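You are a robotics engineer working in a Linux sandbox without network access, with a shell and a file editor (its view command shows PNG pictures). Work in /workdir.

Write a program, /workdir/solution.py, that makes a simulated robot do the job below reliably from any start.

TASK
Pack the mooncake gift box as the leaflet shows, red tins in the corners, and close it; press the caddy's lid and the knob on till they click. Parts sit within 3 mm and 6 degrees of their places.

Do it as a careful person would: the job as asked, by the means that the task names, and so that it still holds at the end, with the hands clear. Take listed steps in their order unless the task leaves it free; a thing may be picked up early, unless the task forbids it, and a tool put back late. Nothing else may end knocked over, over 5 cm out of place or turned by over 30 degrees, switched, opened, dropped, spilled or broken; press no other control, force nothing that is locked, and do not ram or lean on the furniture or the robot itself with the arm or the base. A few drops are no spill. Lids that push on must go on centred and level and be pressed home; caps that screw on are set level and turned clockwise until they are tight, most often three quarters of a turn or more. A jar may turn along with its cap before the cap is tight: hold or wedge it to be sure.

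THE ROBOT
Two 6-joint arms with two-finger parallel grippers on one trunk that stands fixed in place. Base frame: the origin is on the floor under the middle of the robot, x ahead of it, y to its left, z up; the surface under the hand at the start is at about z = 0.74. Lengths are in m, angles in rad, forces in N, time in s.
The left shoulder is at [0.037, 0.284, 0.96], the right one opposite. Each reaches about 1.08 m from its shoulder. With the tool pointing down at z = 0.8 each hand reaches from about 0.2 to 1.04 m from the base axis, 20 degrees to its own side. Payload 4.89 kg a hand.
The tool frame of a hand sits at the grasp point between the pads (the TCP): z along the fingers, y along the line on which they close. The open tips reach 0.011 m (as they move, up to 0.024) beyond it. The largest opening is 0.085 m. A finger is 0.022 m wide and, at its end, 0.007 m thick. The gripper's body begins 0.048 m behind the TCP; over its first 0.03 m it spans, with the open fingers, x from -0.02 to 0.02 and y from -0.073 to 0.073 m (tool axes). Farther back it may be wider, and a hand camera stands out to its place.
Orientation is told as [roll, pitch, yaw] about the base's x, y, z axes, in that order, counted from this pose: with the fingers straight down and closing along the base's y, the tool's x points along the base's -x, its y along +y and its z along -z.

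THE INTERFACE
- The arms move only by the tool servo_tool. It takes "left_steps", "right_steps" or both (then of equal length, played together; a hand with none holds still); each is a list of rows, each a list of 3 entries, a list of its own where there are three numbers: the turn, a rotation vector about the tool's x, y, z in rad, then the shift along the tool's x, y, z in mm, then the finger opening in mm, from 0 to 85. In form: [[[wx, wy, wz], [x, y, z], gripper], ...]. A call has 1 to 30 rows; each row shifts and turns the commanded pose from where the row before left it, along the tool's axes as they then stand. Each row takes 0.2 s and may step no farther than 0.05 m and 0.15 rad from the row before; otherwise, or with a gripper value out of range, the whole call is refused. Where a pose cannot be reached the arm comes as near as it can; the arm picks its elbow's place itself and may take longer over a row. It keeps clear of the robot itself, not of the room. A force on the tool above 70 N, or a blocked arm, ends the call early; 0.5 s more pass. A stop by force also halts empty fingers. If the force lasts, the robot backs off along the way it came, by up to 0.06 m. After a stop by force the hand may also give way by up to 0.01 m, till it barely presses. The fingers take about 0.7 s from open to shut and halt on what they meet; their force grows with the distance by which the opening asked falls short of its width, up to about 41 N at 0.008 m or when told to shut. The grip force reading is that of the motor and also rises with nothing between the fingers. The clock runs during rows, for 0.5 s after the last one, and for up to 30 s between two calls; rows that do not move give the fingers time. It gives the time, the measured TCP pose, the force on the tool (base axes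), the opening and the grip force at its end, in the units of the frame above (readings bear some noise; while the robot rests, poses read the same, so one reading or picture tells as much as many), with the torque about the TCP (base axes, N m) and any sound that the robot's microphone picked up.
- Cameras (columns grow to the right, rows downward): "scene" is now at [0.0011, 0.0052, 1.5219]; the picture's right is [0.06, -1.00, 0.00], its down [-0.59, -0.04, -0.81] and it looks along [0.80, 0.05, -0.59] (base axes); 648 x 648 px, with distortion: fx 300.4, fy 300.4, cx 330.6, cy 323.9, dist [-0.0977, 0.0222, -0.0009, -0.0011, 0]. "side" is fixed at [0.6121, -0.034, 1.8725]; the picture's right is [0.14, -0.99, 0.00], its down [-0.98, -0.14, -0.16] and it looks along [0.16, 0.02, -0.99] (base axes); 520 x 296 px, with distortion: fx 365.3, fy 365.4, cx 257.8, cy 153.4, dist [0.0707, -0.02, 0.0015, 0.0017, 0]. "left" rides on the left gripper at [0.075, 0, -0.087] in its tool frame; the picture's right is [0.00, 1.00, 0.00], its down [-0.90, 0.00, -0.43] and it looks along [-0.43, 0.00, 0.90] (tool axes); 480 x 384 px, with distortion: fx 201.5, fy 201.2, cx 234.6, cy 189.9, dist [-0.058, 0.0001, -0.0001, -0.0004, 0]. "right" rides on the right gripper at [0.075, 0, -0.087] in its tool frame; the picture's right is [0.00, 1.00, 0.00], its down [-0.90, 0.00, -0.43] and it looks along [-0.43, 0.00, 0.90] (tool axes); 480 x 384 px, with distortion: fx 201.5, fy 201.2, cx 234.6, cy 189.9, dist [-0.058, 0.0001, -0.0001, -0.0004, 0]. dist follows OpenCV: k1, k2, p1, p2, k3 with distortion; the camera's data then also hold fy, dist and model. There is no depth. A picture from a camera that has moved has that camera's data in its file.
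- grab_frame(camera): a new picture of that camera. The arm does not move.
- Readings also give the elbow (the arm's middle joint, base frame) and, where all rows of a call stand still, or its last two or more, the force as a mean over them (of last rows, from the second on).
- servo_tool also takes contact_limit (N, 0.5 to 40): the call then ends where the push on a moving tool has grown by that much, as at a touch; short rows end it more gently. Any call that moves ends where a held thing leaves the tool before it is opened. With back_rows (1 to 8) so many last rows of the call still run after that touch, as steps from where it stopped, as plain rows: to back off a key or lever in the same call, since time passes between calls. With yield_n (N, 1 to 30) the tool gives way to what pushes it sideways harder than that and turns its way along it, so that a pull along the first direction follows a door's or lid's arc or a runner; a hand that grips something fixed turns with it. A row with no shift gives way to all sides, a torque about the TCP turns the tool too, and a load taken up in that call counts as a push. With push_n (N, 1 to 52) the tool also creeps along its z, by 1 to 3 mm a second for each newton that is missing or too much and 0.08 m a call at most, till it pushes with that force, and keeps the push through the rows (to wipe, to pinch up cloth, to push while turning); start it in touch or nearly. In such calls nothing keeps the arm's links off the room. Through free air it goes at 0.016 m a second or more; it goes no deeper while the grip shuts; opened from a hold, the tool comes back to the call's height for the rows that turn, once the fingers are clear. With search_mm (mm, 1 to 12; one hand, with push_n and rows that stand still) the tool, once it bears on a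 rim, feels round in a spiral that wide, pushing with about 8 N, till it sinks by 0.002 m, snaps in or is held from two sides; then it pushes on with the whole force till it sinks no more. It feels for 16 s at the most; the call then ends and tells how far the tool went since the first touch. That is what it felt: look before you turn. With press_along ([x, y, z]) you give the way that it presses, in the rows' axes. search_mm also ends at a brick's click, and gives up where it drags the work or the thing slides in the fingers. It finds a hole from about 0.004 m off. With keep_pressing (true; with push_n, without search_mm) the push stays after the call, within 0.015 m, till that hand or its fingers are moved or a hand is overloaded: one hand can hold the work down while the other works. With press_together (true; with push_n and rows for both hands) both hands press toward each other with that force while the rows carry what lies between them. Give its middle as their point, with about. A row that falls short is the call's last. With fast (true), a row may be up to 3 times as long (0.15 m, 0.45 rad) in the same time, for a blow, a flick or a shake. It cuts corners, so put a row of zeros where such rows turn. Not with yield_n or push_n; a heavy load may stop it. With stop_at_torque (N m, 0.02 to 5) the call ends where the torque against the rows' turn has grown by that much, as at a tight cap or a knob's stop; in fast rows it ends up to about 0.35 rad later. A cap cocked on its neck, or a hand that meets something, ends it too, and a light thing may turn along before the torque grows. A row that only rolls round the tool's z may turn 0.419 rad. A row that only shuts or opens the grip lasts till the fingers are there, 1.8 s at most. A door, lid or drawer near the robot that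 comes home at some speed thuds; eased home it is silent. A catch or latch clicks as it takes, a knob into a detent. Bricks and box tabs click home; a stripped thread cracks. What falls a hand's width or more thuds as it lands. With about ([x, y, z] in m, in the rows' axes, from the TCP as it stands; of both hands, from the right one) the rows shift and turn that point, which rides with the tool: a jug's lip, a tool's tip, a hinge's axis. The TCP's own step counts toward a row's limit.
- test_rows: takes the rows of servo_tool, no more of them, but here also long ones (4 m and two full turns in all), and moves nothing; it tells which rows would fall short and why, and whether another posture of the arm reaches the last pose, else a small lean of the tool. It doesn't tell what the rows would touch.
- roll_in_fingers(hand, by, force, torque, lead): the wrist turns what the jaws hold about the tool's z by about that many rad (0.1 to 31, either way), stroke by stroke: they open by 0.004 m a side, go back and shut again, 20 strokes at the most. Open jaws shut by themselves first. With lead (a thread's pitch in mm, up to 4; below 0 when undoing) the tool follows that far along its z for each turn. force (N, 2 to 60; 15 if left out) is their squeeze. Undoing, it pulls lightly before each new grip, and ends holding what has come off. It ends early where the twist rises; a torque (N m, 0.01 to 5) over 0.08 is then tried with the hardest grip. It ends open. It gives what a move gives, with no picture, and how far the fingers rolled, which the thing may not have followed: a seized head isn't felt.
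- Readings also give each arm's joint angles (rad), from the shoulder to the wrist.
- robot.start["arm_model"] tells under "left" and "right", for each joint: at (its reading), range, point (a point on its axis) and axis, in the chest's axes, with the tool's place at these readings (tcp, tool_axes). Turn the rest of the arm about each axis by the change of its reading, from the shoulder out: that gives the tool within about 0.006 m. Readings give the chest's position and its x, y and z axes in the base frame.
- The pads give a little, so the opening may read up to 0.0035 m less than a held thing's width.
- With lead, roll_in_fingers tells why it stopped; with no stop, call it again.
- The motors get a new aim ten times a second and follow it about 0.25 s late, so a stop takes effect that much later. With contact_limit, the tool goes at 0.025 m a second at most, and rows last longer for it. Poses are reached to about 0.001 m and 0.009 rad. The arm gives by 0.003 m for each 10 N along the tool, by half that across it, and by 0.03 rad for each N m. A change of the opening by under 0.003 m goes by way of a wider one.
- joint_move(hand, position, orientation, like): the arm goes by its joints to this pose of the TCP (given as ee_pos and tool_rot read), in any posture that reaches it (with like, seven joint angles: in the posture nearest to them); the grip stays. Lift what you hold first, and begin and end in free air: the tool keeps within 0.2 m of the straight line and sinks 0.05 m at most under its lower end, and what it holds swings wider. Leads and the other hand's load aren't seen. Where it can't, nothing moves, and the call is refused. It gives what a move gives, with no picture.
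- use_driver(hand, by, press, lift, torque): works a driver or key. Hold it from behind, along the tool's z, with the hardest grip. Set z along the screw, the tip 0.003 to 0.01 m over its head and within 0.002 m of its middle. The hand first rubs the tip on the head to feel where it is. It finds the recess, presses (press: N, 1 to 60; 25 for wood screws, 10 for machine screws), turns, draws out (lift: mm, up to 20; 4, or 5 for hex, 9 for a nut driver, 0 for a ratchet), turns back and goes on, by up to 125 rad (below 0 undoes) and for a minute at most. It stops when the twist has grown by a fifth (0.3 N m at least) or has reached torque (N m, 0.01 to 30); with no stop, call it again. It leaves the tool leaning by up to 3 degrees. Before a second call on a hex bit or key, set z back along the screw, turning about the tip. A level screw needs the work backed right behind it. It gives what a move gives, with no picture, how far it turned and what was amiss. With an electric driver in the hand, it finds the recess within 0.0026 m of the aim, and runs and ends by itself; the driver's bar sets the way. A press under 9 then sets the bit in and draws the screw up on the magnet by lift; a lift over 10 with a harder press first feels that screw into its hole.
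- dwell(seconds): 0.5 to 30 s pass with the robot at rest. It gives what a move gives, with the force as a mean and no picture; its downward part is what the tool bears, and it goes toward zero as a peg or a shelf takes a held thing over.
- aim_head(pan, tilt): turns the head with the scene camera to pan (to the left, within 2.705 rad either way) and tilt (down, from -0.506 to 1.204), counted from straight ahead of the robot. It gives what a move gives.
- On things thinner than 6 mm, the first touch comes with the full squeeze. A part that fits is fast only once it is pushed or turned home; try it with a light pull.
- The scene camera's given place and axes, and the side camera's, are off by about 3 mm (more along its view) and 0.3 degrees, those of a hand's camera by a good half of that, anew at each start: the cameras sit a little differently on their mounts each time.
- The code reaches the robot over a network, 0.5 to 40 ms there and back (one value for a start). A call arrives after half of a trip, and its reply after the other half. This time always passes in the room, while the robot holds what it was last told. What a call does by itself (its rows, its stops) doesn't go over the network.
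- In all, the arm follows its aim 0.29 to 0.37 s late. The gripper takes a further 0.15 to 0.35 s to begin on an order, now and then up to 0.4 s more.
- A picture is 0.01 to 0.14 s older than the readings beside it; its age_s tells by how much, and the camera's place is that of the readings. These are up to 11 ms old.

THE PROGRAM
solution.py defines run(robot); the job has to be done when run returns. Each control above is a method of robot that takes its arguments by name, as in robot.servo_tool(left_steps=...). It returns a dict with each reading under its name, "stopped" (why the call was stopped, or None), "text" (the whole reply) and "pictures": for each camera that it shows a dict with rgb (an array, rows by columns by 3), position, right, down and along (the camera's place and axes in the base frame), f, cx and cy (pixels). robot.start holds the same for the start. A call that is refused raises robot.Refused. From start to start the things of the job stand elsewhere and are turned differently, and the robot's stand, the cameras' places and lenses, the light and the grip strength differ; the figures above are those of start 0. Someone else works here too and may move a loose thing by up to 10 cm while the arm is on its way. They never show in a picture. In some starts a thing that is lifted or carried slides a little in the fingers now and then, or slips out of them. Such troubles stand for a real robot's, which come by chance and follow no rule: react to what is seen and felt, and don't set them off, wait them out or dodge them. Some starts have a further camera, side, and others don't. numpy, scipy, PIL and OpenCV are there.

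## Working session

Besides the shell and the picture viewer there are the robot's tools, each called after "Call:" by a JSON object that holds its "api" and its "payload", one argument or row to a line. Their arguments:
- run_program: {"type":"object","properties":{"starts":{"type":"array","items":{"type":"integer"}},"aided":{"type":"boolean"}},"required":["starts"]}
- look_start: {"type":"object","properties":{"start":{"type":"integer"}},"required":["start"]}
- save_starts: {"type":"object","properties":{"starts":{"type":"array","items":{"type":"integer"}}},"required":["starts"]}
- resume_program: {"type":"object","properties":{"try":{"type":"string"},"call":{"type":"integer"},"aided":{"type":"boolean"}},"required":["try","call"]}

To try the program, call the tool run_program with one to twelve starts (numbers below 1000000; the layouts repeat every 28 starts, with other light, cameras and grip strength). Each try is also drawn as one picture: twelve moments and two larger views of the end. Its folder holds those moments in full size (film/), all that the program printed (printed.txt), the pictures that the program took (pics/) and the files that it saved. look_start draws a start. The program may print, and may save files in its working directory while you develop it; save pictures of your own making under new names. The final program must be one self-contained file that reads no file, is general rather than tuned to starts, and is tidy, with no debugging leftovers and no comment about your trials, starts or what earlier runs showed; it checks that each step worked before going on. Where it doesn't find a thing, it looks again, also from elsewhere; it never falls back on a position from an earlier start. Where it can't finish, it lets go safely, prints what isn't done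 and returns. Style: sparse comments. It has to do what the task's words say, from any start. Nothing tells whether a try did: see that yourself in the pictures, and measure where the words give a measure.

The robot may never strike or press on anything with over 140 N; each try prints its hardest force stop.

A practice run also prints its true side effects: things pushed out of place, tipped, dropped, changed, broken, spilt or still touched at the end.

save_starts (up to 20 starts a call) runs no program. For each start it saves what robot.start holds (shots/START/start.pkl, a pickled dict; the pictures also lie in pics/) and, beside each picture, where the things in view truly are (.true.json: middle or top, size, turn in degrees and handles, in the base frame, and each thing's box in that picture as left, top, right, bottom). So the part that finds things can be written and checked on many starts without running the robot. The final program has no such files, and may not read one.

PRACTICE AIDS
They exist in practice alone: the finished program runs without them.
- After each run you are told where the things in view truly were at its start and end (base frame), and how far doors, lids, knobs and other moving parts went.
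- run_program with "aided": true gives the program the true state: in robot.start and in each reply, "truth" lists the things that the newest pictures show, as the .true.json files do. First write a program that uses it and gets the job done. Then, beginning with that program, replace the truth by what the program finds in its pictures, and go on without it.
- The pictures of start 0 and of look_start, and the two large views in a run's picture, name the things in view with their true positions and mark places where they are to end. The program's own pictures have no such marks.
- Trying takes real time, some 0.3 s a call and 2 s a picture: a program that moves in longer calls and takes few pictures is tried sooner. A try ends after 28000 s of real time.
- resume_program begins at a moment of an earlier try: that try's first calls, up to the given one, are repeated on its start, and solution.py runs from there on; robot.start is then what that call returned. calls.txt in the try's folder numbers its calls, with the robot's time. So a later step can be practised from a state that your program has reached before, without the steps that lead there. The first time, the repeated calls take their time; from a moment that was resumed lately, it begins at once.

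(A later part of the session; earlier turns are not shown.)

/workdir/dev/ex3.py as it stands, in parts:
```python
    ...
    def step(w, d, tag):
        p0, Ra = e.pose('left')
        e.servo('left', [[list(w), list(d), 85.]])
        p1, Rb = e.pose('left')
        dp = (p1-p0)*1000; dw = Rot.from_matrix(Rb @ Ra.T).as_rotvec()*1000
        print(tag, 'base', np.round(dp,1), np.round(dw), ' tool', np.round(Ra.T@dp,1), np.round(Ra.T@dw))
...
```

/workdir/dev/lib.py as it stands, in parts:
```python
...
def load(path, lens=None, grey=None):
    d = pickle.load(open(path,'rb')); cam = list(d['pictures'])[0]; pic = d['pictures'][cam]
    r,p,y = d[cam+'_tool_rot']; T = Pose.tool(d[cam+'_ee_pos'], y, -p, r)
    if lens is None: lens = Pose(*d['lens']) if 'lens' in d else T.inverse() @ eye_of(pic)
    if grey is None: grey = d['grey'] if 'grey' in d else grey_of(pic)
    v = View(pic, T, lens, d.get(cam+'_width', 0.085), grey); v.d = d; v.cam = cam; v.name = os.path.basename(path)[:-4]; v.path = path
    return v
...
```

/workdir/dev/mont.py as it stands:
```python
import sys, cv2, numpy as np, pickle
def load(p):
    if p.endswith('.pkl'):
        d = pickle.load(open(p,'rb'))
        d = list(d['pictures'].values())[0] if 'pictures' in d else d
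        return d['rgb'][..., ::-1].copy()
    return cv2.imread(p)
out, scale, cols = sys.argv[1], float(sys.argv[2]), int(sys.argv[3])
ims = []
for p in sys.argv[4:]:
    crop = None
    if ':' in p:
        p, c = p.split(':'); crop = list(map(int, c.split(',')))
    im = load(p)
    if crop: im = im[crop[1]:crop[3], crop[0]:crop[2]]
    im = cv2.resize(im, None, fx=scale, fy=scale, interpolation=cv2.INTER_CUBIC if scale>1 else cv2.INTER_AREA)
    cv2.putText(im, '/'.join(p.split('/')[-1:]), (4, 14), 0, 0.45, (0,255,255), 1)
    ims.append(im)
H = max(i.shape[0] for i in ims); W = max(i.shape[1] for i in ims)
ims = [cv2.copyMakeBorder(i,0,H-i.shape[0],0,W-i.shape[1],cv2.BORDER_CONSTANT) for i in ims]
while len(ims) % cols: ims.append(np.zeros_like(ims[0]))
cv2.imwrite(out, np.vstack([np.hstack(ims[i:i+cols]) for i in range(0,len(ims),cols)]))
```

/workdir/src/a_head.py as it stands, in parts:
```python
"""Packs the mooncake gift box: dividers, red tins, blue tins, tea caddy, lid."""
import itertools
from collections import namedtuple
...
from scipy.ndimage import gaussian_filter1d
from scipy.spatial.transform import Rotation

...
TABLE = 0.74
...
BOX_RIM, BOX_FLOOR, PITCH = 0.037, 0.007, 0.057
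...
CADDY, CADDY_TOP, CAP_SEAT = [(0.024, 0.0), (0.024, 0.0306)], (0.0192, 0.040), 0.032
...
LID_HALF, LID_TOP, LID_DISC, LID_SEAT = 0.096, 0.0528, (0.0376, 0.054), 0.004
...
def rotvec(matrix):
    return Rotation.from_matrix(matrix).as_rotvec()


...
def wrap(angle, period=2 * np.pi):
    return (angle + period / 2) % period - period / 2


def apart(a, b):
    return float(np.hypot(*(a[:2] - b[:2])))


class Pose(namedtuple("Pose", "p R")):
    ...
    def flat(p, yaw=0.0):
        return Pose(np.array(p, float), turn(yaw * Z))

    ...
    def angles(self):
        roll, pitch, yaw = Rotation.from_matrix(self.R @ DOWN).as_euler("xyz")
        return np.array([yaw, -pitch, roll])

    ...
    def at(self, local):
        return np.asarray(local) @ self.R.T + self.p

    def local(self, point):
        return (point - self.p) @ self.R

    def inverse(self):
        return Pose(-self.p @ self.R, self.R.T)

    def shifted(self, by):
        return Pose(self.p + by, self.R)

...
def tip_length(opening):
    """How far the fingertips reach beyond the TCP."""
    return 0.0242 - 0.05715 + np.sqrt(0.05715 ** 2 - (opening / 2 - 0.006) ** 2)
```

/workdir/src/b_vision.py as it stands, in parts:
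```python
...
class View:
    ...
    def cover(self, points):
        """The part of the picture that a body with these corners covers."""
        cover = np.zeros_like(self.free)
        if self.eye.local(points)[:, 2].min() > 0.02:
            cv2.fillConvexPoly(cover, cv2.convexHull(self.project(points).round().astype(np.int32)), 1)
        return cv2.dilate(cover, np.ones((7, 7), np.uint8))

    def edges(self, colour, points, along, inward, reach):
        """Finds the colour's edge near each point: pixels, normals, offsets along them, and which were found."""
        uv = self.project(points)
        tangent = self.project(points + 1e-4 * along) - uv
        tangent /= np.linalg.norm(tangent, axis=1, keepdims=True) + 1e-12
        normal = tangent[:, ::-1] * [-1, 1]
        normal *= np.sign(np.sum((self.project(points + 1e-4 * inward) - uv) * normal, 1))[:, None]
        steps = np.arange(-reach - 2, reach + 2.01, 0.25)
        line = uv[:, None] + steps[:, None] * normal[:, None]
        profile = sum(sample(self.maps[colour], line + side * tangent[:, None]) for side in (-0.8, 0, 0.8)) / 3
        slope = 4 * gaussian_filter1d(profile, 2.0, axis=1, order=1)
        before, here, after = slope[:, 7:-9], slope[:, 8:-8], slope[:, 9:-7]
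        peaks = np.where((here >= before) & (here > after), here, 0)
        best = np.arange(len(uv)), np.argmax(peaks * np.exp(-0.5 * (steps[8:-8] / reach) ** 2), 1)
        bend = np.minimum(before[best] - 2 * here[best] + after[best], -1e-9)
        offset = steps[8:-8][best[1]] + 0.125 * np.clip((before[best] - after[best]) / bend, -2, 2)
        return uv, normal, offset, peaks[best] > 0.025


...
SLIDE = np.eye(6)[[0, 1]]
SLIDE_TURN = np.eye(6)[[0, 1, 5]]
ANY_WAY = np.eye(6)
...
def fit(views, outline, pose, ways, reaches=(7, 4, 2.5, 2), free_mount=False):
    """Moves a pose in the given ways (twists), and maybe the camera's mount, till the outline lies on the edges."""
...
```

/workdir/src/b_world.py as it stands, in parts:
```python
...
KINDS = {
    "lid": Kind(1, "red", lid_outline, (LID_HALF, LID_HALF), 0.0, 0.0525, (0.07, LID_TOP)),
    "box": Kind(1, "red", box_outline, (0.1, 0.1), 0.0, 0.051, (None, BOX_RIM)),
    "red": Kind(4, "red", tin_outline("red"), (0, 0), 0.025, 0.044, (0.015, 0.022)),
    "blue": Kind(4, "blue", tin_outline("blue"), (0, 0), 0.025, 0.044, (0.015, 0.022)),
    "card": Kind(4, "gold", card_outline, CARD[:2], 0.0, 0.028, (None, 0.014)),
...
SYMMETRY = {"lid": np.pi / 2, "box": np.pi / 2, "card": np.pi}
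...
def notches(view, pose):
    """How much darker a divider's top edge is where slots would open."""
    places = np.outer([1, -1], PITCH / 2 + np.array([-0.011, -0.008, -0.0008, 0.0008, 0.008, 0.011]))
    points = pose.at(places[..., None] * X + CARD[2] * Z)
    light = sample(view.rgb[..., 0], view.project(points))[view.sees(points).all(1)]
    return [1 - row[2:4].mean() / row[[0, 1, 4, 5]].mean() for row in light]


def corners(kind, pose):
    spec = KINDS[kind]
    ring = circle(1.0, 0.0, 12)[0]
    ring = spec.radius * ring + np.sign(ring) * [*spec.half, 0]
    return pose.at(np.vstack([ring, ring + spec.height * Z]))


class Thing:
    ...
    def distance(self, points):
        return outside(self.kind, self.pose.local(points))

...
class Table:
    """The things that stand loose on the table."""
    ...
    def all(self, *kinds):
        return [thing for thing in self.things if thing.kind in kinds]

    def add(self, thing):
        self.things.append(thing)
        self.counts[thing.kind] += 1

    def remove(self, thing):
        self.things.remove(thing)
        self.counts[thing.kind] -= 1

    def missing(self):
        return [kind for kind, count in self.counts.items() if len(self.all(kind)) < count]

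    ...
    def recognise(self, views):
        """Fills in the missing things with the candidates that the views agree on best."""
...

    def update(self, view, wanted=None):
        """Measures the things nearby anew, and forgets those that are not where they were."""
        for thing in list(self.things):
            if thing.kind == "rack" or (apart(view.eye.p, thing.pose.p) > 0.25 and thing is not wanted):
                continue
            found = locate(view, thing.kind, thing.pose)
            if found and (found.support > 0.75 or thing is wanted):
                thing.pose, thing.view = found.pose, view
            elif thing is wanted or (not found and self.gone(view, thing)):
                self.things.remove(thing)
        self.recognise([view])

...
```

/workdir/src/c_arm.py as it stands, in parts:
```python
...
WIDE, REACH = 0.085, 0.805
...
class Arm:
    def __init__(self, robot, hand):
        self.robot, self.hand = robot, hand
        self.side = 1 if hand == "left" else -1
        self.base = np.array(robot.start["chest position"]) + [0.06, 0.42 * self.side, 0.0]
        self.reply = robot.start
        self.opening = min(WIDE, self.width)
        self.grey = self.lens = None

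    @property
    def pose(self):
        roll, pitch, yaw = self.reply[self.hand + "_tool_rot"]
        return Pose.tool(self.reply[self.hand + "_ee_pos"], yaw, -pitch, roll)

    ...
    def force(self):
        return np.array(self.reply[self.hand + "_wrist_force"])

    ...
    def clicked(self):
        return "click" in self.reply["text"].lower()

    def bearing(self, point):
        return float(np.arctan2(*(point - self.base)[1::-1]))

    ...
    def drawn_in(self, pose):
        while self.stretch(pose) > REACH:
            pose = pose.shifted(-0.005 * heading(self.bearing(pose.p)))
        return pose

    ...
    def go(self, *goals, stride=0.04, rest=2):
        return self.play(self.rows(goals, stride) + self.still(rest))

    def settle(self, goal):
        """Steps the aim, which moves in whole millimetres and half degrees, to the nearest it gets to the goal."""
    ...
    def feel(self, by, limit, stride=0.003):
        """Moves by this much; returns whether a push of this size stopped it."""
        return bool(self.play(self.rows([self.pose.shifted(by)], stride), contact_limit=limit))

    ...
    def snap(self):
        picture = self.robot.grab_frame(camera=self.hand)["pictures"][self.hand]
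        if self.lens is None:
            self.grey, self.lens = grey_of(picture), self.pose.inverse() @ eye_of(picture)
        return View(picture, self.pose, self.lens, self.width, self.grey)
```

```bash
cd /workdir && cat > src/d_plan.py <<'E'


# ---------------------------------------------------------------- choosing grasps

# Per kind: width in the fingers, height of the fingertips over the part's foot, room to open beside it.
Hold = namedtuple("Hold", "width height room")
HOLDS = {
    "card": Hold(0.002, 0.016, 0.009),
    "red": Hold(0.0496, 0.032, 0.007),
    "blue": Hold(0.0496, 0.032, 0.007),
    "tea": Hold(0.0494, 0.0335, 0.007),
    "cap": Hold(0.0494, 0.002, 0.007),
    "knob": Hold(0.022, 0.008, 0.008),
    "lid": Hold(0.022, LID_TOP + 0.008, 0.008),
}
CARRY = TABLE + 0.074
TILTS = np.arange(0, 0.61, 0.1)

# The grip is the tool's pose in the part's frame; the turns are those of that frame at the source and the target.
Plan = namedtuple("Plan", "cost arm grip first_turn last_turn")


def grip_on(kind, tilt, offset=0.0, yaw=0.0):
    hold = HOLDS[kind]
    tool, tip = Pose.tool([0, 0, 0], yaw, tilt), tip_length(hold.width)
    pad, lowest = tool.at([0.008 * np.sin(tilt), 0, tip - 0.003]), tool.at([0.011, 0, tip])
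    return tool.shifted([-offset - pad[0], -pad[1], hold.height - lowest[2]])


def grips(kind, tilt):
    if kind == "card":
        return [(0.0, grip_on(kind, tilt)), (0.35, grip_on(kind, tilt, offset=PITCH))]
    return [(0.0, grip_on(kind, tilt, yaw=yaw)) for yaw in np.arange(0, np.pi / 2 if kind == "lid" else 0.1, 0.2618)]


def spun(pose, angle):
    return pose @ Pose.flat([0, 0, 0], angle)


def raised(pose, foot=CARRY):
    return Pose(np.array([*pose.p[:2], foot]), pose.R)


def hand_points(opening):
    """Points on the fingers, the gripper's body and the camera, in the tool's frame."""
    tip, half = tip_length(opening), opening / 2
    sections = [(0.011, half, tip), (0.011, half + 0.007, tip), (0.011, half + 0.009, tip - 0.017),
                (0.011, half + 0.014, tip - 0.034), (0.019, half + 0.027, tip - 0.042), (0.02, 0.073, -0.048)]
    hand = [(a * x, b * y, z) for x, y, z in sections for a in (-1, 0, 1) for b in (-1, 1)]
    return np.array(hand + list(itertools.product((0.055, 0.095), (-0.025, 0, 0.025), (-0.07, -0.1))))


def clearance(tool, opening, things):
    points = tool.at(hand_points(opening))
    gaps = [thing.distance(points[points[:, 2] < thing.top + 0.004]).min(initial=1.0)
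            for thing in things if apart(thing.pose.p, tool.p) < 0.28]
    return min(gaps, default=1.0)


def best_turn(arm, kind, site, grip, opening, things):
    """The cheapest of the part's equal turns at a site, as (cost, turn)."""
    options = [(np.inf, 0.0)]
    for angle in np.arange(0, 2 * np.pi - 0.01, SYMMETRY.get(kind, np.pi / 12)):
        tool = spun(site, angle) @ grip
        twist = abs(wrap(tool.angles[0] - arm.bearing(tool.p)))
        stretch = max(arm.stretch(tool), arm.stretch(raised(spun(site, angle)) @ grip))
        if twist < 2.7 and stretch < REACH:
            gap = clearance(tool, opening, things)
            if gap > 0.001:
                options.append((0.06 * twist + 40 * max(0.01 - gap, 0) + 8 * max(stretch - REACH + 0.012, 0), angle))
    return min(options)


def plan_move(arms, kind, source, target, things):
    """The cheapest way for one of the arms to carry a part from source to target past the things, or None."""
    best, hold = None, HOLDS[kind]
    for tilt, arm in itertools.product(TILTS, arms):
        for cost, grip in grips(kind, tilt):
            cost += tilt
            if best is None or cost < best.cost:
                last, last_turn = best_turn(arm, kind, target, grip, hold.width + 0.007, things)
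                if last < np.inf:
                    first, first_turn = best_turn(arm, kind, source, grip, hold.width + 2 * hold.room, things)
                    if cost + first + last < (best.cost if best else np.inf):
                        best = Plan(cost + first + last, arm, grip, first_turn, last_turn)
    return best


def free_spots(kind, near, things):
    """Places on the table with room for a part and the fingers, nearest first."""
    spots = np.array(list(itertools.product(np.arange(0.66, 0.98, 0.02), np.arange(-0.5, 0.55, 0.02), [TABLE])))
    size = KINDS[kind].radius + np.hypot(*KINDS[kind].half)
    spots = spots[np.min([thing.distance(spots) for thing in things], axis=0) > size + 0.025]
    return [Pose.flat(spot) for spot in sorted(spots, key=lambda spot: apart(spot, near))]
E
cd dev && cat > plans.py <<'E'
from lib import *
import time
class Rb: start={'chest position':[0,0,.96],'left_width':.085,'right_width':.085}
arms=[Arm(Rb,'left'),Arm(Rb,'right')]
f=lambda p:'--' if p is None else '%s%.1f%s'%(p.arm.hand[0],p.grip.angles[1],'o' if p.grip.p[0]<-0.04 else '')
for fn in sorted(glob.glob('layout*.pk'),key=lambda s:int(s[6:-3])):
    T=[Thing(k,Pose.flat(p,y)) for k,p,y in pickle.load(open(fn,'rb'))]; t0=time.time()
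    get=lambda k:[t for t in T if t.kind==k]
    box=get('box')[0].pose; box=Pose.flat(box.p,wrap(box.yaw,np.pi/2)); T.remove(get('box')[0]); B=Thing('box',box)
    print(fn,box.p[:2].round(2),round(box.yaw,2),end=' cards ')
    slots=[box@Pose.flat([0,s*PITCH/2,BOX_FLOOR]) for s in(-1,1)]+[box@Pose.flat([s*PITCH/2,0,BOX_FLOOR],np.pi/2) for s in (1,-1)]
    for c,s in zip(sorted(get('card'),key=lambda t:t.pose.p[0]),slots):
        T.remove(c); print(f(plan_move(arms,'card',c.pose,s,T)),end=' ')
    for kind,cells in (('red',[(1,1),(1,-1),(-1,1),(-1,-1)]),('blue',[(1,0),(0,1),(0,-1),(-1,0)])):
        print('|',end=' ')
        for c in cells:
            s=box@Pose.flat([c[0]*PITCH,c[1]*PITCH,BOX_FLOOR])
            ps=[(plan_move(arms,kind,t.pose,s,[u for u in T if u is not t]),t) for t in get(kind)]
            ok=[p for p in ps if p[0]]
            p,t=max(ok,key=lambda a:(a[0].arm.hand=='right',a[0].cost)) if ok else ps[0]
            print(f(p)+'/%d'%len(ok),end=' '); T.remove(t); T.append(Thing('in'*0+'tea',s))
    cap,caddy,knob,lid=[get(k)[0] for k in('cap','caddy','knob','lid')]
    oth=lambda *a:[u for u in T if u not in a]
    print('|',f(plan_move(arms,'cap',cap.pose,caddy.pose.shifted(CAP_SEAT*Z),oth(cap,caddy)+[B])),f(plan_move(arms,'tea',caddy.pose,box.shifted(BOX_FLOOR*Z),oth(cap,caddy))),f(plan_move(arms,'knob',knob.pose,lid.pose.shifted(LID_TOP*Z),oth(knob,lid,cap,caddy)+[B])),f(plan_move(arms,'lid',lid.pose,box,[])),round(time.time()-t0,1))
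E
timeout 500 python plans.py
```

```text
layout0.pk [0.87 0.13] 0.06 cards l-0.0 l-0.0 l0.1 l0.2 | l0.3/3 r0.5/3 l-0.0/2 l-0.0/1 | r0.6/4 r0.5/3 r0.3/2 r0.2/1 | l-0.0 l-0.0 l-0.0 l-0.0 5.4
layout1.pk [0.83 0.05] 0.0 cards r-0.0 l-0.0 l-0.0 r-0.0 | r0.4/4 r0.2/3 r-0.0/2 l0.5/1 | r0.4/4 r0.2/3 r-0.0/2 r-0.0/1 | l-0.0 l-0.0 l-0.0 l-0.0 6.6
layout2.pk [0.88 0.09] -0.37 cards l-0.0 l-0.0 r0.5 l0.1 | l0.2/1 r0.3/3 r0.4/2 r-0.0/1 | r0.5/4 r0.6/3 r0.2/2 r0.2/1 | l-0.0 l-0.0 l-0.0 l-0.0 7.2
layout4.pk [ 0.91 -0.05] 0.09 cards r0.1 r0.2 l0.5o r-0.0 | r0.4/4 r0.3/3 r0.1/2 r-0.0/1 | r0.6/4 r0.2/3 r0.1/2 r-0.0/1 | r-0.0 r0.2 l-0.0 l0.3 4.7
layout5.pk [0.87 0.14] 0.11 cards l-0.0 l-0.0 l-0.0 l-0.0 | l0.4/2 r0.5/3 r0.3/2 r0.1/1 | l0.1/1 r0.5/3 r0.3/2 r0.2/1 | l-0.0 l-0.0 l-0.0 l-0.0 6.9
layout6.pk [0.85 0.11] 0.04 cards l-0.0 l-0.0 l-0.0 l0.1 | r0.6/4 r0.3/3 r0.2/2 r-0.0/1 | r0.5/4 r0.4/3 r0.1/2 l-0.0/1 | l-0.0 l-0.0 l-0.0 l-0.0 4.0
layout7.pk [ 0.83 -0.05] 0.0 cards r-0.0 r-0.0 r-0.0 r-0.0 | r0.5/4 r0.3/3 r-0.0/2 r-0.0/1 | r0.4/4 r-0.0/3 r-0.0/2 r-0.0/1 | l-0.0 r-0.0 l-0.0 l0.1 2.9
layout8.pk [0.9  0.03] -0.15 cards l0.2 l0.2 r0.5 r0.2 | r0.6/4 r0.3/3 r0.2/2 r-0.0/1 | r0.5/4 r0.4/3 r0.3/2 r0.1/1 | l-0.0 l0.2 l-0.0 l0.2 4.2
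layout9.pk [0.76 0.04] 0.12 cards l-0.0 r-0.0 r-0.0 r-0.0 | r0.2/4 r-0.0/3 r-0.0/2 r-0.0/1 | r0.5/4 r-0.0/3 r-0.0/2 r-0.0/1 | l-0.0 l-0.0 l-0.0 l-0.0 2.6
layout11.pk [0.89 0.12] 0.21 cards l-0.0 l-0.0 l-0.0 l-0.0 | l0.5/3 r0.6/3 r0.3/2 r0.1/1 | l0.4/2 r0.5/3 r0.3/2 l-0.0/1 | l-0.0 l-0.0 l-0.0 l-0.0 4.0
layout12.pk [0.87 0.09] 0.06 cards l-0.0 l-0.0 l-0.0 r0.3 | r0.6/4 r0.4/3 r0.2/2 r-0.0/1 | r0.6/4 r0.5/3 r0.2/2 l-0.0/1 | l-0.0 l-0.0 l-0.0 l-0.0 4.8
layout13.pk [0.83 0.14] -0.0 cards l-0.0 l-0.0 l-0.0 l0.1 | r0.6/4 r0.3/3 r0.2/2 l-0.0/1 | r0.6/4 r0.4/3 r0.2/2 r0.1/1 | l-0.0 l-0.0 l-0.0 l-0.0 4.0
```

```bash
cd /workdir && sed -i 's/^from scipy.spatial.transform import Rotation/from scipy.optimize import linear_sum_assignment\nfrom scipy.spatial.transform import Rotation/' src/a_head.py && python - <<'E'
s=open('src/c_arm.py').read()
s=s.replace("        self.grey = self.lens = None\n","        self.grey = self.lens = None\n        self.parked = False\n")
s=s.replace('''        return "click" in self.reply["text"].lower()''','''        return any(word in line for line in self.reply["text"].splitlines() if line.startswith("heard")
                   for word in ("snap", "click"))''')
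open('src/c_arm.py','w').write(s)
E
cat > src/e_job.py <<'E'


# ---------------------------------------------------------------- the job

SURVEY = {"left": [(0.76, 0.12, 0.0), (0.76, 0.42, 0.0), (0.92, 0.42, 0.15), (0.88, 0.12, 0.15)],
          "right": [(0.78, -0.42, 0.0), (0.78, -0.15, 0.0), (0.92, -0.15, 0.25), (0.95, -0.42, 0.25)]}
LENS_VIEWS = [(0.0, 0.21, 0.0), (-2.4, 0.14, 0.0), (-1.2, 0.12, 0.1), (0.0, 0.14, 0.5), (1.2, 0.12, 0.1), (2.4, 0.14, 0.0)]
SLOTS = [Pose.flat([0, side * PITCH / 2, BOX_FLOOR]) for side in (-1, 1)] + [
    Pose.flat([side * PITCH / 2, 0, BOX_FLOOR], np.pi / 2) for side in (1, -1)]
CELLS = {"red": [(1, 1), (1, -1), (-1, 1), (-1, -1)], "blue": [(1, 0), (0, 1), (0, -1), (-1, 0)], "tea": [(0, 0)]}
NAMES = {"box": "box", "lid": "box lid", "card": "divider", "red": "red tin", "blue": "blue tin", "caddy": "caddy",
         "cap": "caddy's lid", "tea": "closed caddy", "knob": "knob"}


class Setback(Exception):
    """A step did not go as planned."""


class Load:
    """A part in the fingers: held is its pose in the tool's frame, source the place it came from."""

    def __init__(self, kind, plan, source):
        self.kind, self.plan, self.source = kind, plan, source
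        self.arm = plan.arm
        self.held = self.arm.pose.inverse() @ source

    @property
    def pose(self):
        return self.arm.pose @ self.held

    def tool_for(self, pose):
        return pose @ self.held.inverse()


def fits_fingers(kind, width):
    return -min(0.004, HOLDS[kind].width / 2) < width - HOLDS[kind].width < 0.004


class Packer:
    def __init__(self, robot):
        self.arms = [Arm(robot, "left"), Arm(robot, "right")]
        self.table = Table()
        self.packed = []
        self.load = None
        self.box_yaw = 0.0

    # ---- moving and looking

    def rise(self, arm):
        lift = CARRY - (self.load.pose.p[2] if self.load and self.load.arm is arm else arm.pose.p[2] - 0.032)
        if lift > 0.01:
            arm.go(arm.pose.shifted(lift * Z), stride=0.02, rest=0)

    def park(self, arm):
        if not arm.parked:
            self.rise(arm)
            arm.go(arm.drawn_in(raised(arm.pose, max(arm.pose.p[2], 0.93))), Pose.tool([0.5, 0.5 * arm.side, 1.0]), rest=0)
            arm.parked = True

    def travel(self, arm, goal):
        self.park(self.arms[arm is self.arms[0]])
        self.rise(arm)
        arm.parked = False
        stopped = arm.go(arm.drawn_in(goal), rest=3)
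        self.check_hold()
        if stopped:
            raise Setback("the arm was stopped on its way")

    def look(self, arm, goal, wanted=None):
        self.travel(arm, goal)
        view = arm.snap()
        if self.load:
            self.measure_load(view)
            view.free = view.free * (1 - view.cover(corners(self.load.kind, self.load.pose)))
        self.table.update(view, wanted, self.contents())
        return view

    def survey(self, turned_by=0.0):
        views = []
        for arm in self.arms:
            for x, y, tilt in SURVEY[arm.hand]:
                arm.opening = WIDE
                self.travel(arm, Pose.tool([x, y, 0.99], turned_by, tilt))
                views.append(arm.snap())
        self.table.recognise(views)

    def find_missing(self):
        for turned_by in (0.0, 0.7, -0.7):
            if self.table.missing():
                self.survey(turned_by)
        if self.table.missing():
            raise Setback("can't find the " + ", ".join(NAMES[kind] for kind in self.table.missing()))

    def one(self, kind):
        if not self.table.all(kind):
            raise Setback(f"lost sight of the {NAMES[kind]}")
        thing = self.table.all(kind)[0]
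        if kind == "box":
            self.box_yaw += wrap(thing.pose.yaw - self.box_yaw, np.pi / 2)
            thing.pose = Pose.flat(thing.pose.p, self.box_yaw)
        return thing

    def contents(self):
        return [Thing(kind, self.one("box").pose @ seat) for kind, seat in self.packed] if self.table.all("box") else []

    def others(self, *but):
        return [thing for thing in self.table.things if thing not in but] + self.contents()

    def calibrate(self, arm):
        """Finds how the camera sits on the hand from views of the box."""
        box, views = self.one("box"), []
        for yaw, height, tilt in LENS_VIEWS:
            self.travel(arm, Pose.tool(box.pose.p + height * Z, arm.bearing(box.pose.p) + yaw, tilt))
            views.append(arm.snap())
        found = fit(views, box_outline, box.pose, SLIDE_TURN, (10, 7, 4, 3, 2, 2), free_mount=True)
        if min(fit([view], box_outline, found.pose, 0 * SLIDE, (2,)).support for view in views) < 0.6:
            self.table.things.remove(box)
            raise Setback("the box has moved")
        arm.lens, box.pose = views[0].tool.inverse() @ views[0].eye, found.pose

    # ---- handling parts

    def check_hold(self):
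        if self.load and not fits_fingers(self.load.kind, self.load.arm.width):
            load, self.load = self.load, None
            self.table.counts[load.kind] += 1
            raise Setback(f"the {NAMES[load.kind]} slipped out of the fingers")

    def measure_load(self, view):
        load = self.load
        across = view.tool.R[:, 1]
        ways = [np.r_[np.cross(across, Z), 0, 0, 0], np.r_[across, 0, 0, 0]]
        ways += {"card": [np.r_[0, 0, 0, Z]], "lid": list(ANY_WAY[2:])}.get(load.kind, [np.r_[Z, 0, 0, 0], np.r_[0, 0, 0, across]])
        found = fit([view], KINDS[load.kind].outline, load.pose, np.array(ways))
        if found.support > 0.6 and load.kind != "knob":
            load.held = view.tool.inverse() @ found.pose
        return found

    def pick(self, thing, plan):
        arm, hold, expected = plan.arm, HOLDS[thing.kind], thing.pose
        arm.opening = hold.width + 2 * hold.room
        self.look(arm, raised(spun(expected, plan.first_turn)) @ plan.grip, thing)
        site = spun(thing.pose, plan.first_turn)
        goal = site @ plan.grip
        if thing not in self.table.things or apart(site.p, expected.p) > 0.015:
            raise Setback(f"the {NAMES[thing.kind]} has moved")
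        if clearance(goal, arm.opening, self.others(thing)) < 0:
            raise Setback(f"no room for the fingers at the {NAMES[thing.kind]}")
        arm.go(raised(site) @ plan.grip)
        if arm.feel(goal.p - arm.pose.p, 4, stride=0.005):
            raise Setback(f"the fingers touched something at the {NAMES[thing.kind]}")
        arm.settle(goal)
        if not fits_fingers(thing.kind, arm.grip(hold.width - 0.008)):
            arm.grip(hold.width + 2 * hold.room)
            raise Setback(f"the fingers missed the {NAMES[thing.kind]}")
        self.table.remove(thing)
        self.load = Load(thing.kind, plan, site)
        self.look(arm, raised(site) @ plan.grip)

    def lower(self, seat, entry, limit):
        """Lowers the load from this height over its seat till it touches; returns the height that is left."""
        load = self.load
        arm, goal = load.arm, load.tool_for(seat)
        arm.go(load.tool_for(raised(seat, max(load.pose.p[2], seat.p[2] + entry))), goal.shifted(entry * Z))
        arm.settle(goal.shifted(entry * Z))
        self.check_hold()
        arm.feel(-(entry + 0.004) * Z, limit)
        return arm.pose.p[2] - goal.p[2]

    def release(self):
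        arm = self.load.arm
        arm.grip(HOLDS[self.load.kind].width + (0.016 if self.load.kind == "card" else 0.007))
        self.load = None
        self.rise(arm)

    def put_down(self, site):
        kind = self.load.kind
        self.travel(self.load.arm, self.load.tool_for(raised(site)))
        self.lower(site, 0.05, 4)
        self.release()
        self.table.add(Thing(kind, site))

    def plan(self, thing, base, seat):
        return plan_move(self.arms, thing.kind, thing.pose, base.pose @ seat, self.others(thing, base))

    def bring(self, thing, base, seat):
        """Carries a part to over its seat on the base; returns that seat as last seen."""
        plan = self.plan(thing, base, seat)
        if plan is None:
            raise Setback(f"can't reach the {NAMES[thing.kind]} and its place with one arm")
        self.pick(thing, plan)
        seat, expected = spun(seat, plan.last_turn), base.pose
        over = Pose(expected.p, expected.R @ seat.R)
        if thing.kind != "lid":
            self.look(plan.arm, raised(over, CARRY + 0.02 * (base.kind != "box")) @ plan.grip, base)
        if base not in self.table.things or apart(base.pose.p, expected.p) > 0.015:
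            raise Setback(f"the {NAMES[base.kind]} has moved")
        return self.one(base.kind).pose @ seat

    def see_packed(self, arm, kind, seat):
        box = self.one("box")
        view = self.look(arm, raised(Pose(box.pose.p, arm.pose.R), 0.9), box)
        self.packed.append((kind, seat))

    # ---- the steps

    def sort_dividers(self):
        cards = self.table.all("card")
        middle = Pose.flat(np.mean([card.pose.p for card in cards], axis=0), cards[0].pose.yaw)
        self.table.things = [thing for thing in self.table.things if thing.kind != "rack"] + [Thing("rack", middle)]
        arm = min(self.arms, key=lambda arm: apart(arm.base, middle.p))
        view = self.look(arm, Pose.tool(middle.p + 0.16 * Z, wrap(middle.yaw, np.pi)))
        return sorted(self.table.all("card"), key=lambda card: -np.mean(notches(view, card.pose) or [0]))

    def insert_divider(self, slot):
        card = self.sort_dividers()[0] if len(self.packed) < 2 else min(self.table.all("card"), key=lambda card: card.pose.p[0])
        seat = self.bring(card, self.one("box"), slot)
        arm = self.load.arm
        for nudge in [(0, 0), (0.0012, 0), (-0.0012, 0), (0, 0.001), (0, -0.001)]:
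            left = self.lower(seat @ Pose.flat([*nudge, 0]), 0.036, 5)
            if left < 0.003:
                break
            arm.go(arm.pose.shifted((0.038 - left) * Z), stride=0.01)
            self.look(arm, self.load.tool_for(raised(seat)))
        else:
            raise Setback("the divider doesn't go in")
        self.release()
        self.see_packed(arm, "card", slot)

    def pack(self, kind):
        seats = [Pose.flat([a * PITCH, b * PITCH, BOX_FLOOR]) for a, b in CELLS[kind]]
        seats = seats[sum(packed == kind for packed, _ in self.packed):]
        box, parts = self.one("box"), self.table.all(kind)
        plans = [[self.plan(part, box, seat) for part in parts] for seat in seats]
        choice = linear_sum_assignment([[plan.cost ** 2 if plan else 4.0 for plan in row] for row in plans])[1][0]
        seat = self.bring(parts[choice], box, seats[0])
        arm = self.load.arm
        if self.lower(seat, 0.05, 5) > 0.006:
            raise Setback(f"the {NAMES[kind]} doesn't go in")
        self.release()
        self.see_packed(arm, kind, seats[0])

    def press_on(self, kind, base_kind, height):
        base = self.one(base_kind)
        seat = self.bring(self.one(kind), base, Pose.flat(height * Z))
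        arm = self.load.arm
        arm.grip(0.0)
        left = self.lower(seat, 0.016, 3)
        for limit in (10, 16, 22):
            if not arm.clicked:
                arm.feel(-0.014 * Z, limit, stride=0.002)
        if not arm.clicked:
            raise Setback(f"the {NAMES[kind]} doesn't click")
        self.release()
        return base

    def close_caddy(self):
        caddy = self.press_on("cap", "caddy", CAP_SEAT)
        self.table.remove(caddy)
        self.table.add(Thing("tea", caddy.pose))

    def close_box(self):
        box = self.one("box")
        arm = min(self.arms, key=lambda arm: apart(arm.base, box.pose.p))
        self.look(self.arms[0], Pose.tool(box.pose.p + 0.16 * Z, self.arms[0].bearing(box.pose.p), 0.2), box)
        seat = self.bring(self.one("lid"), self.one("box"), Pose.flat(LID_SEAT * Z))
        arm = self.load.arm
        self.look(arm, self.load.tool_for(raised(seat)))
        if self.lower(seat, 0.055, 6) > 0.006:
            raise Setback("the lid doesn't go on")
        self.release()
        self.travel(arm, arm.pose.shifted(0.08 * Z))
        arm.snap()

    def persist(self, step, *args):
        for _ in range(4):
            try:
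                self.find_missing()
                step(*args)
                return True
            except Setback as setback:
                print(f"Trying again: {setback}.")
                if self.load:
                    self.put_down(self.load.source)
        return False

    def work(self):
        steps = [(f"set up the {arm.hand} camera", self.calibrate, arm) for arm in self.arms]
        steps += [(f"insert divider {k + 1}", self.insert_divider, slot) for k, slot in enumerate(SLOTS)]
        steps += [(f"pack {kind} tin {k + 1}", self.pack, kind) for kind in ("red", "blue") for k in range(4)]
        steps += [("close the caddy", self.close_caddy), ("pack the caddy", self.pack, "tea"),
                  ("press the knob on", self.press_on, "knob", "lid", LID_TOP), ("close the box", self.close_box)]
        while steps and self.persist(*steps[0][1:]):
            steps.pop(0)
        for arm in self.arms:
            self.park(arm)
        print("Not done: " + ", ".join(step[0] for step in steps) + "." if steps else "The box is packed and closed.")


def run(robot):
    Packer(robot).work()
E
python - <<'E'
s=open('/workdir/src/b_world.py').read()
s=s.replace('''    def update(self, view, wanted=None):
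        """Measures the things nearby anew, and forgets those that are not where they were."""
''','''    def update(self, view, wanted, packed):
        """Measures the things nearby anew, and forgets those that are not where they were."""
        view = view.without([corners(thing.kind, thing.pose, BOX_RIM - BOX_FLOOR) for thing in packed if thing.kind != "card"])
''')
s=s.replace("def corners(kind, pose):","def corners(kind, pose, base=0.0):").replace("np.vstack([ring, ring + spec.height * Z])","np.vstack([ring + base * Z, ring + spec.height * Z])")
open('/workdir/src/b_world.py','w').write(s)
s=open('/workdir/src/b_vision.py').read()
s=s.replace('''    def edges(self''','''    def without(self, bodies):
        view = copy.copy(self)
        for points in bodies:
            view.free = view.free * (1 - self.cover(points))
        return view

    def edges(self''')
open('/workdir/src/b_vision.py','w').write(s)
s=open('/workdir/src/a_head.py').read()
s=s.replace("import itertools","import copy\nimport itertools")
open('/workdir/src/a_head.py','w').write(s)
s=open('/workdir/src/e_job.py').read()
s=s.replace("view.free = view.free * (1 - view.cover(corners(self.load.kind, self.load.pose)))","view = view.without([corners(self.load.kind, self.load.pose)])")
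open('/workdir/src/e_job.py','w').write(s)
E
cat > dev/log.py <<'E'


# ======== development logging (not part of the final program)
import pickle as _pk, builtins as _b, time as _time
np.set_printoptions(suppress=True, linewidth=200, precision=4)
_LOG = open('log.txt', 'w'); _N = [0]; _T = [0.0]
def log(*a):
    _b.print('%6.1f' % _T[0], *a, file=_LOG, flush=True)
def print(*a):
    log('PRINT', *a); _b.print(*a)
def _mm(v): return np.round(np.asarray(v) * 1000, 1).tolist()
def _wrap(cls, name, after=None, before=None):
    old = getattr(cls, name)
    def new(self, *a, **k):
        pre = before(self, *a, **k) if before else None
        r = old(self, *a, **k)
        if after: after(self, r, pre, *a, **k)
        return r
    setattr(cls, name, new)
def _played(arm, r, pre, rows, **k):
    _T[0] = arm.reply['time_s']
    heard = [l for l in arm.reply['text'].splitlines() if l.startswith('heard')]
    if (r and 'as much as was asked' not in r) or heard: log('  !!', arm.hand, r and r[:160], heard, 'at', _mm(arm.pose.p), 'w', arm.width)
_wrap(Arm, 'play', _played)
def _snapped(arm, v, pre):
    _N[0] += 1; v.n = _N[0]
    pic = dict(v.picture); pic['rgb'] = cv2.imencode('.png', pic['rgb'])[1]
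    d = {k: x for k, x in arm.reply.items() if k.startswith(arm.hand)}
    _pk.dump({**d, 'pictures': {arm.hand: pic}, 'lens': tuple(arm.lens), 'grey': arm.grey, 'things': [(t.kind, *t.pose) for t in _P[0].table.things], 'packed': [(t.kind, *t.pose) for t in _P[0].contents()], 'load': _P[0].load and (_P[0].load.kind, *_P[0].load.held)}, open('v%03d.pkl' % _N[0], 'wb'))
_wrap(Arm, 'snap', _snapped)
_P = []
_wrap(Packer, '__init__', lambda s, *a: _P.append(s))
_wrap(Arm, 'feel', lambda a, r, pre, by, limit, **k: log('   feel', limit, 'asked', _mm(by[2]), 'went', _mm(a.pose.p - pre), r, 'F', a.force.tolist(), 'T', a.reply[a.hand + '_ft_torque']), lambda a, *x, **k: a.pose.p)
_wrap(Arm, 'grip', lambda a, r, pre, o: log('   grip', _mm(o), '->', _mm(r), a.reply[a.hand + '_grip_force']))
def _meas(s, f, pre, view):
    d = pre.inverse() @ (view.tool.inverse() @ f.pose)
    log('   inhand v%03d' % view.n, s.load.kind, 'd', _mm(d.p), 'rot', _mm(rotvec(d.R)), 'sup %.2f seen %.2f' % (f.support, f.seen), 'w', _mm(s.load.arm.width))
_wrap(Packer, 'measure_load', _meas, lambda s, v: s.load.held)
def _upd(t, r, pre, view, wanted, packed):
    old, p0 = pre
    if wanted is not None:
        log('   see v%03d' % view.n, wanted.kind, _mm(wanted.pose.p[:2]), 'd', _mm((wanted.pose.p - p0.p)[:2]), 'dyaw', _mm(wanted.pose.yaw - p0.yaw), '' if wanted in t.things else 'LOST')
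    for x in old:
        if x not in t.things: log('   GONE v%03d' % view.n, x.kind, _mm(x.pose.p[:2]))
    for x in t.things:
        if x not in old: log('   NEW v%03d' % view.n, x.kind, _mm(x.pose.p[:2]), round(x.pose.yaw, 2))
_wrap(Table, 'update', _upd, lambda t, v, w, p: (list(t.things), w and w.pose))
_wrap(Packer, 'survey', lambda s, *a: log('survey to v%03d' % _N[0], [(t.kind, *np.round(t.pose.p[:2], 2).tolist()) for t in s.table.things]))
_wrap(Packer, 'pick', None, lambda s, t, p: log(' pick', t.kind, p.arm.hand, 'tilt %.1f cost %.2f' % (p.grip.angles[1], p.cost), 'grip', _mm(p.grip.p)))
_wrap(Packer, 'lower', lambda s, r, pre, seat, *a: log('   lower left', _mm(r), 'off', _mm(seat.local(s.load.pose.p)[:2]), 'rot', _mm(rotvec(seat.R.T @ s.load.pose.R))) if s.load else None)
_wrap(Packer, 'persist', None, lambda s, step, *a: log('STEP', step.__name__, [x for x in a if isinstance(x, str)]))
_wrap(Packer, 'sort_dividers', lambda s, r, pre: log('   order', [round(c.pose.p[0], 3) for c in r], [c.view and np.round(notches(c.view, c.pose), 2).tolist() for c in r]))
E
python - <<'E'
s=open('/workdir/dev/lib.py').read()
s=s.replace("pic = d['pictures'][cam]\n","pic = d['pictures'][cam]\n    if pic['rgb'].ndim < 3: pic['rgb'] = cv2.imdecode(pic['rgb'], 1)\n")
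open('/workdir/dev/lib.py','w').write(s)
s=open('/workdir/dev/mont.py').read()
s=s.replace("        return d['rgb']","        if d['rgb'].ndim < 3: d['rgb'] = cv2.imdecode(d['rgb'], 1)\n        return d['rgb']")
open('/workdir/dev/mont.py','w').write(s)
E
echo 'cd /workdir; cat src/*.py dev/log.py > solution.py; python -m py_compile solution.py; date' > dev/mk.sh; sh dev/mk.sh
```

```text
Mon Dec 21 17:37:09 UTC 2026
```

Call:
{"api": "run_program", "payload": {
  "starts": [0,1,2,4]
}}

```text
start 0: the program ran to its end; ended at 341 s after 190 calls; force stops 0; side effects: none; picture: runs/011_start0/film.png
truly, at the start (base frame, m): 
truly, at the end (base frame, m): mooncake box base middle [0.876, 0.131, 0.758], turned 94.0 degrees; slotted card divider middle [0.681, -0.199, 0.759], turned -79.0 degrees; slotted card divider middle [0.878, 0.102, 0.761], turned 4.0 degrees; slotted card divider middle [0.753, -0.186, 0.759], turned -79.0 degrees; slotted card divider middle [0.874, 0.16, 0.761], turned 4.0 degrees; lotus mooncake tin middle [0.665, 0.113, 0.762], turned -106.0 degrees; lotus mooncake tin middle [0.983, -0.215, 0.762], turned -3.0 degrees; lotus mooncake tin middle [0.737, -0.037, 0.762], turned 109.0 degrees; lotus mooncake tin middle [0.876, -0.092, 0.762], turned -169.0 degrees; bean mooncake tin middle [0.873, -0.182, 0.762], turned -80.0 degrees; bean mooncake tin middle [0.864, -0.332, 0.762], turned 173.0 degrees; bean mooncake tin middle [0.967, -0.068, 0.762], turned 67.0 degrees; bean mooncake tin middle [0.762, -0.346, 0.762], turned -96.0 degrees; tea caddy middle [0.639, 0.195, 0.76], turned -116.0 degrees; mooncake box lid middle [0.879, 0.403, 0.771], turned 14.0 degrees; tea caddy lid middle [0.663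, 0.279, 0.746], turned 144.0 degrees
Trying again: the divider doesn't go in.
Trying again: no room for the fingers at the divider.
Trying again: no room for the fingers at the divider.
Trying again: can't reach the divider and its place with one arm.
Trying again: can't reach the divider and its place with one arm.
Not done: insert divider 3, insert divider 4, pack red tin 1, pack red tin 2, pack red tin 3, pack red tin 4, pack blue tin 1, pack blue tin 2, pack blue tin 3, pack blue tin 4, close the caddy, pack the caddy, press the knob on, close the box.

start 1: the program ran to its end; ended at 452 s after 231 calls; force stops 0; side effects: none; picture: runs/011_start1/film.png
truly, at the start (base frame, m): 
truly, at the end (base frame, m): mooncake box base middle [0.824, 0.049, 0.758], turned -91.0 degrees; slotted card divider middle [0.67, -0.155, 0.752], turned -104.0 degrees; slotted card divider middle [0.692, -0.166, 0.768], turned -103.0 degrees; slotted card divider middle [0.724, -0.174, 0.759], turned -104.0 degrees; slotted card divider middle [0.759, -0.182, 0.759], turned -104.0 degrees; lotus mooncake tin middle [0.98, 0.014, 0.762], turned -98.0 degrees; lotus mooncake tin middle [0.801, -0.316, 0.762], turned -73.0 degrees; lotus mooncake tin middle [0.925, -0.281, 0.762], turned 179.0 degrees; lotus mooncake tin middle [0.959, -0.115, 0.762], turned -48.0 degrees; bean mooncake tin middle [1.029, -0.242, 0.762], turned 138.0 degrees; bean mooncake tin middle [0.979, -0.381, 0.762], turned 81.0 degrees; bean mooncake tin middle [0.895, -0.201, 0.762], turned -122.0 degrees; bean mooncake tin middle [0.804, -0.443, 0.762], turned -92.0 degrees; tea caddy middle [0.653, 0.069, 0.76], turned 80.0 degrees; mooncake box lid middle [0.876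, 0.335, 0.771], turned -41.0 degrees; tea caddy lid middle [0.648, 0.351, 0.746], turned 82.0 degrees
Trying again: the divider doesn't go in.
Trying again: the divider slipped out of the fingers.
Trying again: can't find the divider.
Trying again: can't find the divider.
Not done: insert divider 1, insert divider 2, insert divider 3, insert divider 4, pack red tin 1, pack red tin 2, pack red tin 3, pack red tin 4, pack blue tin 1, pack blue tin 2, pack blue tin 3, pack blue tin 4, close the caddy, pack the caddy, press the knob on, close the box.

start 2: the program ran to its end; ended at 532 s after 294 calls; force stops 0; side effects: none; picture: runs/011_start2/film.png
truly, at the start (base frame, m): 
truly, at the end (base frame, m): mooncake box base middle [0.874, 0.095, 0.758], turned -21.0 degrees; slotted card divider middle [0.627, -0.171, 0.745], turned -96.0 degrees; slotted card divider middle [0.863, 0.068, 0.761], turned -21.0 degrees; slotted card divider middle [0.726, -0.173, 0.759], turned -86.0 degrees; slotted card divider middle [0.762, -0.171, 0.759], turned -86.0 degrees; lotus mooncake tin middle [0.704, 0.033, 0.762], turned 53.0 degrees; lotus mooncake tin middle [0.785, -0.443, 0.762], turned 71.0 degrees; lotus mooncake tin middle [0.958, -0.344, 0.762], turned 42.0 degrees; lotus mooncake tin middle [0.778, -0.334, 0.762], turned -169.0 degrees; bean mooncake tin middle [1.05, -0.232, 0.762], turned 163.0 degrees; bean mooncake tin middle [0.982, -0.47, 0.762], turned -92.0 degrees; bean mooncake tin middle [0.864, -0.266, 0.762], turned -9.0 degrees; bean mooncake tin middle [0.908, -0.109, 0.762], turned -96.0 degrees; tea caddy middle [0.681, 0.242, 0.76], turned -22.0 degrees; mooncake box lid middle [0.871, 0.403, 0.771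], turned -14.0 degrees; tea caddy lid middle [0.666, 0.335, 0.746], turned -58.0 degrees
Trying again: the divider doesn't go in.
Trying again: no room for the fingers at the divider.
Trying again: the divider doesn't go in.
Trying again: no room for the fingers at the divider.
Trying again: the divider doesn't go in.
Trying again: the divider has moved.
Trying again: can't reach the divider and its place with one arm.
Not done: insert divider 2, insert divider 3, insert divider 4, pack red tin 1, pack red tin 2, pack red tin 3, pack red tin 4, pack blue tin 1, pack blue tin 2, pack blue tin 3, pack blue tin 4, close the caddy, pack the caddy, press the knob on, close the box.

start 4: the program ran to its end; ended at 374 s after 204 calls; force stops 0; side effects: none; picture: runs/011_start4/film.png
truly, at the start (base frame, m): 
truly, at the end (base frame, m): mooncake box base middle [0.905, -0.051, 0.758], turned 5.0 degrees; slotted card divider middle [0.907, -0.08, 0.761], turned 5.0 degrees; slotted card divider middle [0.903, -0.023, 0.761], turned 5.0 degrees; slotted card divider middle [0.727, -0.272, 0.768], turned -85.0 degrees; slotted card divider middle [0.76, -0.267, 0.759], turned -87.0 degrees; lotus mooncake tin middle [0.894, -0.225, 0.762], turned -92.0 degrees; lotus mooncake tin middle [0.84, -0.3, 0.762], turned 171.0 degrees; lotus mooncake tin middle [0.973, -0.34, 0.762], turned 16.0 degrees; lotus mooncake tin middle [1.026, -0.524, 0.762], turned 83.0 degrees; bean mooncake tin middle [0.765, -0.438, 0.762], turned -175.0 degrees; bean mooncake tin middle [0.775, -0.571, 0.762], turned 57.0 degrees; bean mooncake tin middle [1.094, -0.379, 0.762], turned -131.0 degrees; bean mooncake tin middle [0.929, -0.487, 0.762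], turned 91.0 degrees; tea caddy middle [0.66, 0.114, 0.76], turned -175.0 degrees; mooncake box lid middle [0.924, 0.202, 0.771], turned -100.0 degrees; tea caddy lid middle [0.723, -0.116, 0.746], turned 126.0 degrees
Trying again: the divider doesn't go in.
Trying again: the divider doesn't go in.
Trying again: the divider has moved.
Trying again: the divider has moved.
Trying again: the divider has moved.
Not done: insert divider 3, insert divider 4, pack red tin 1, pack red tin 2, pack red tin 3, pack red tin 4, pack blue tin 1, pack blue tin 2, pack blue tin 3, pack blue tin 4, close the caddy, pack the caddy, press the knob on, close the box.
```

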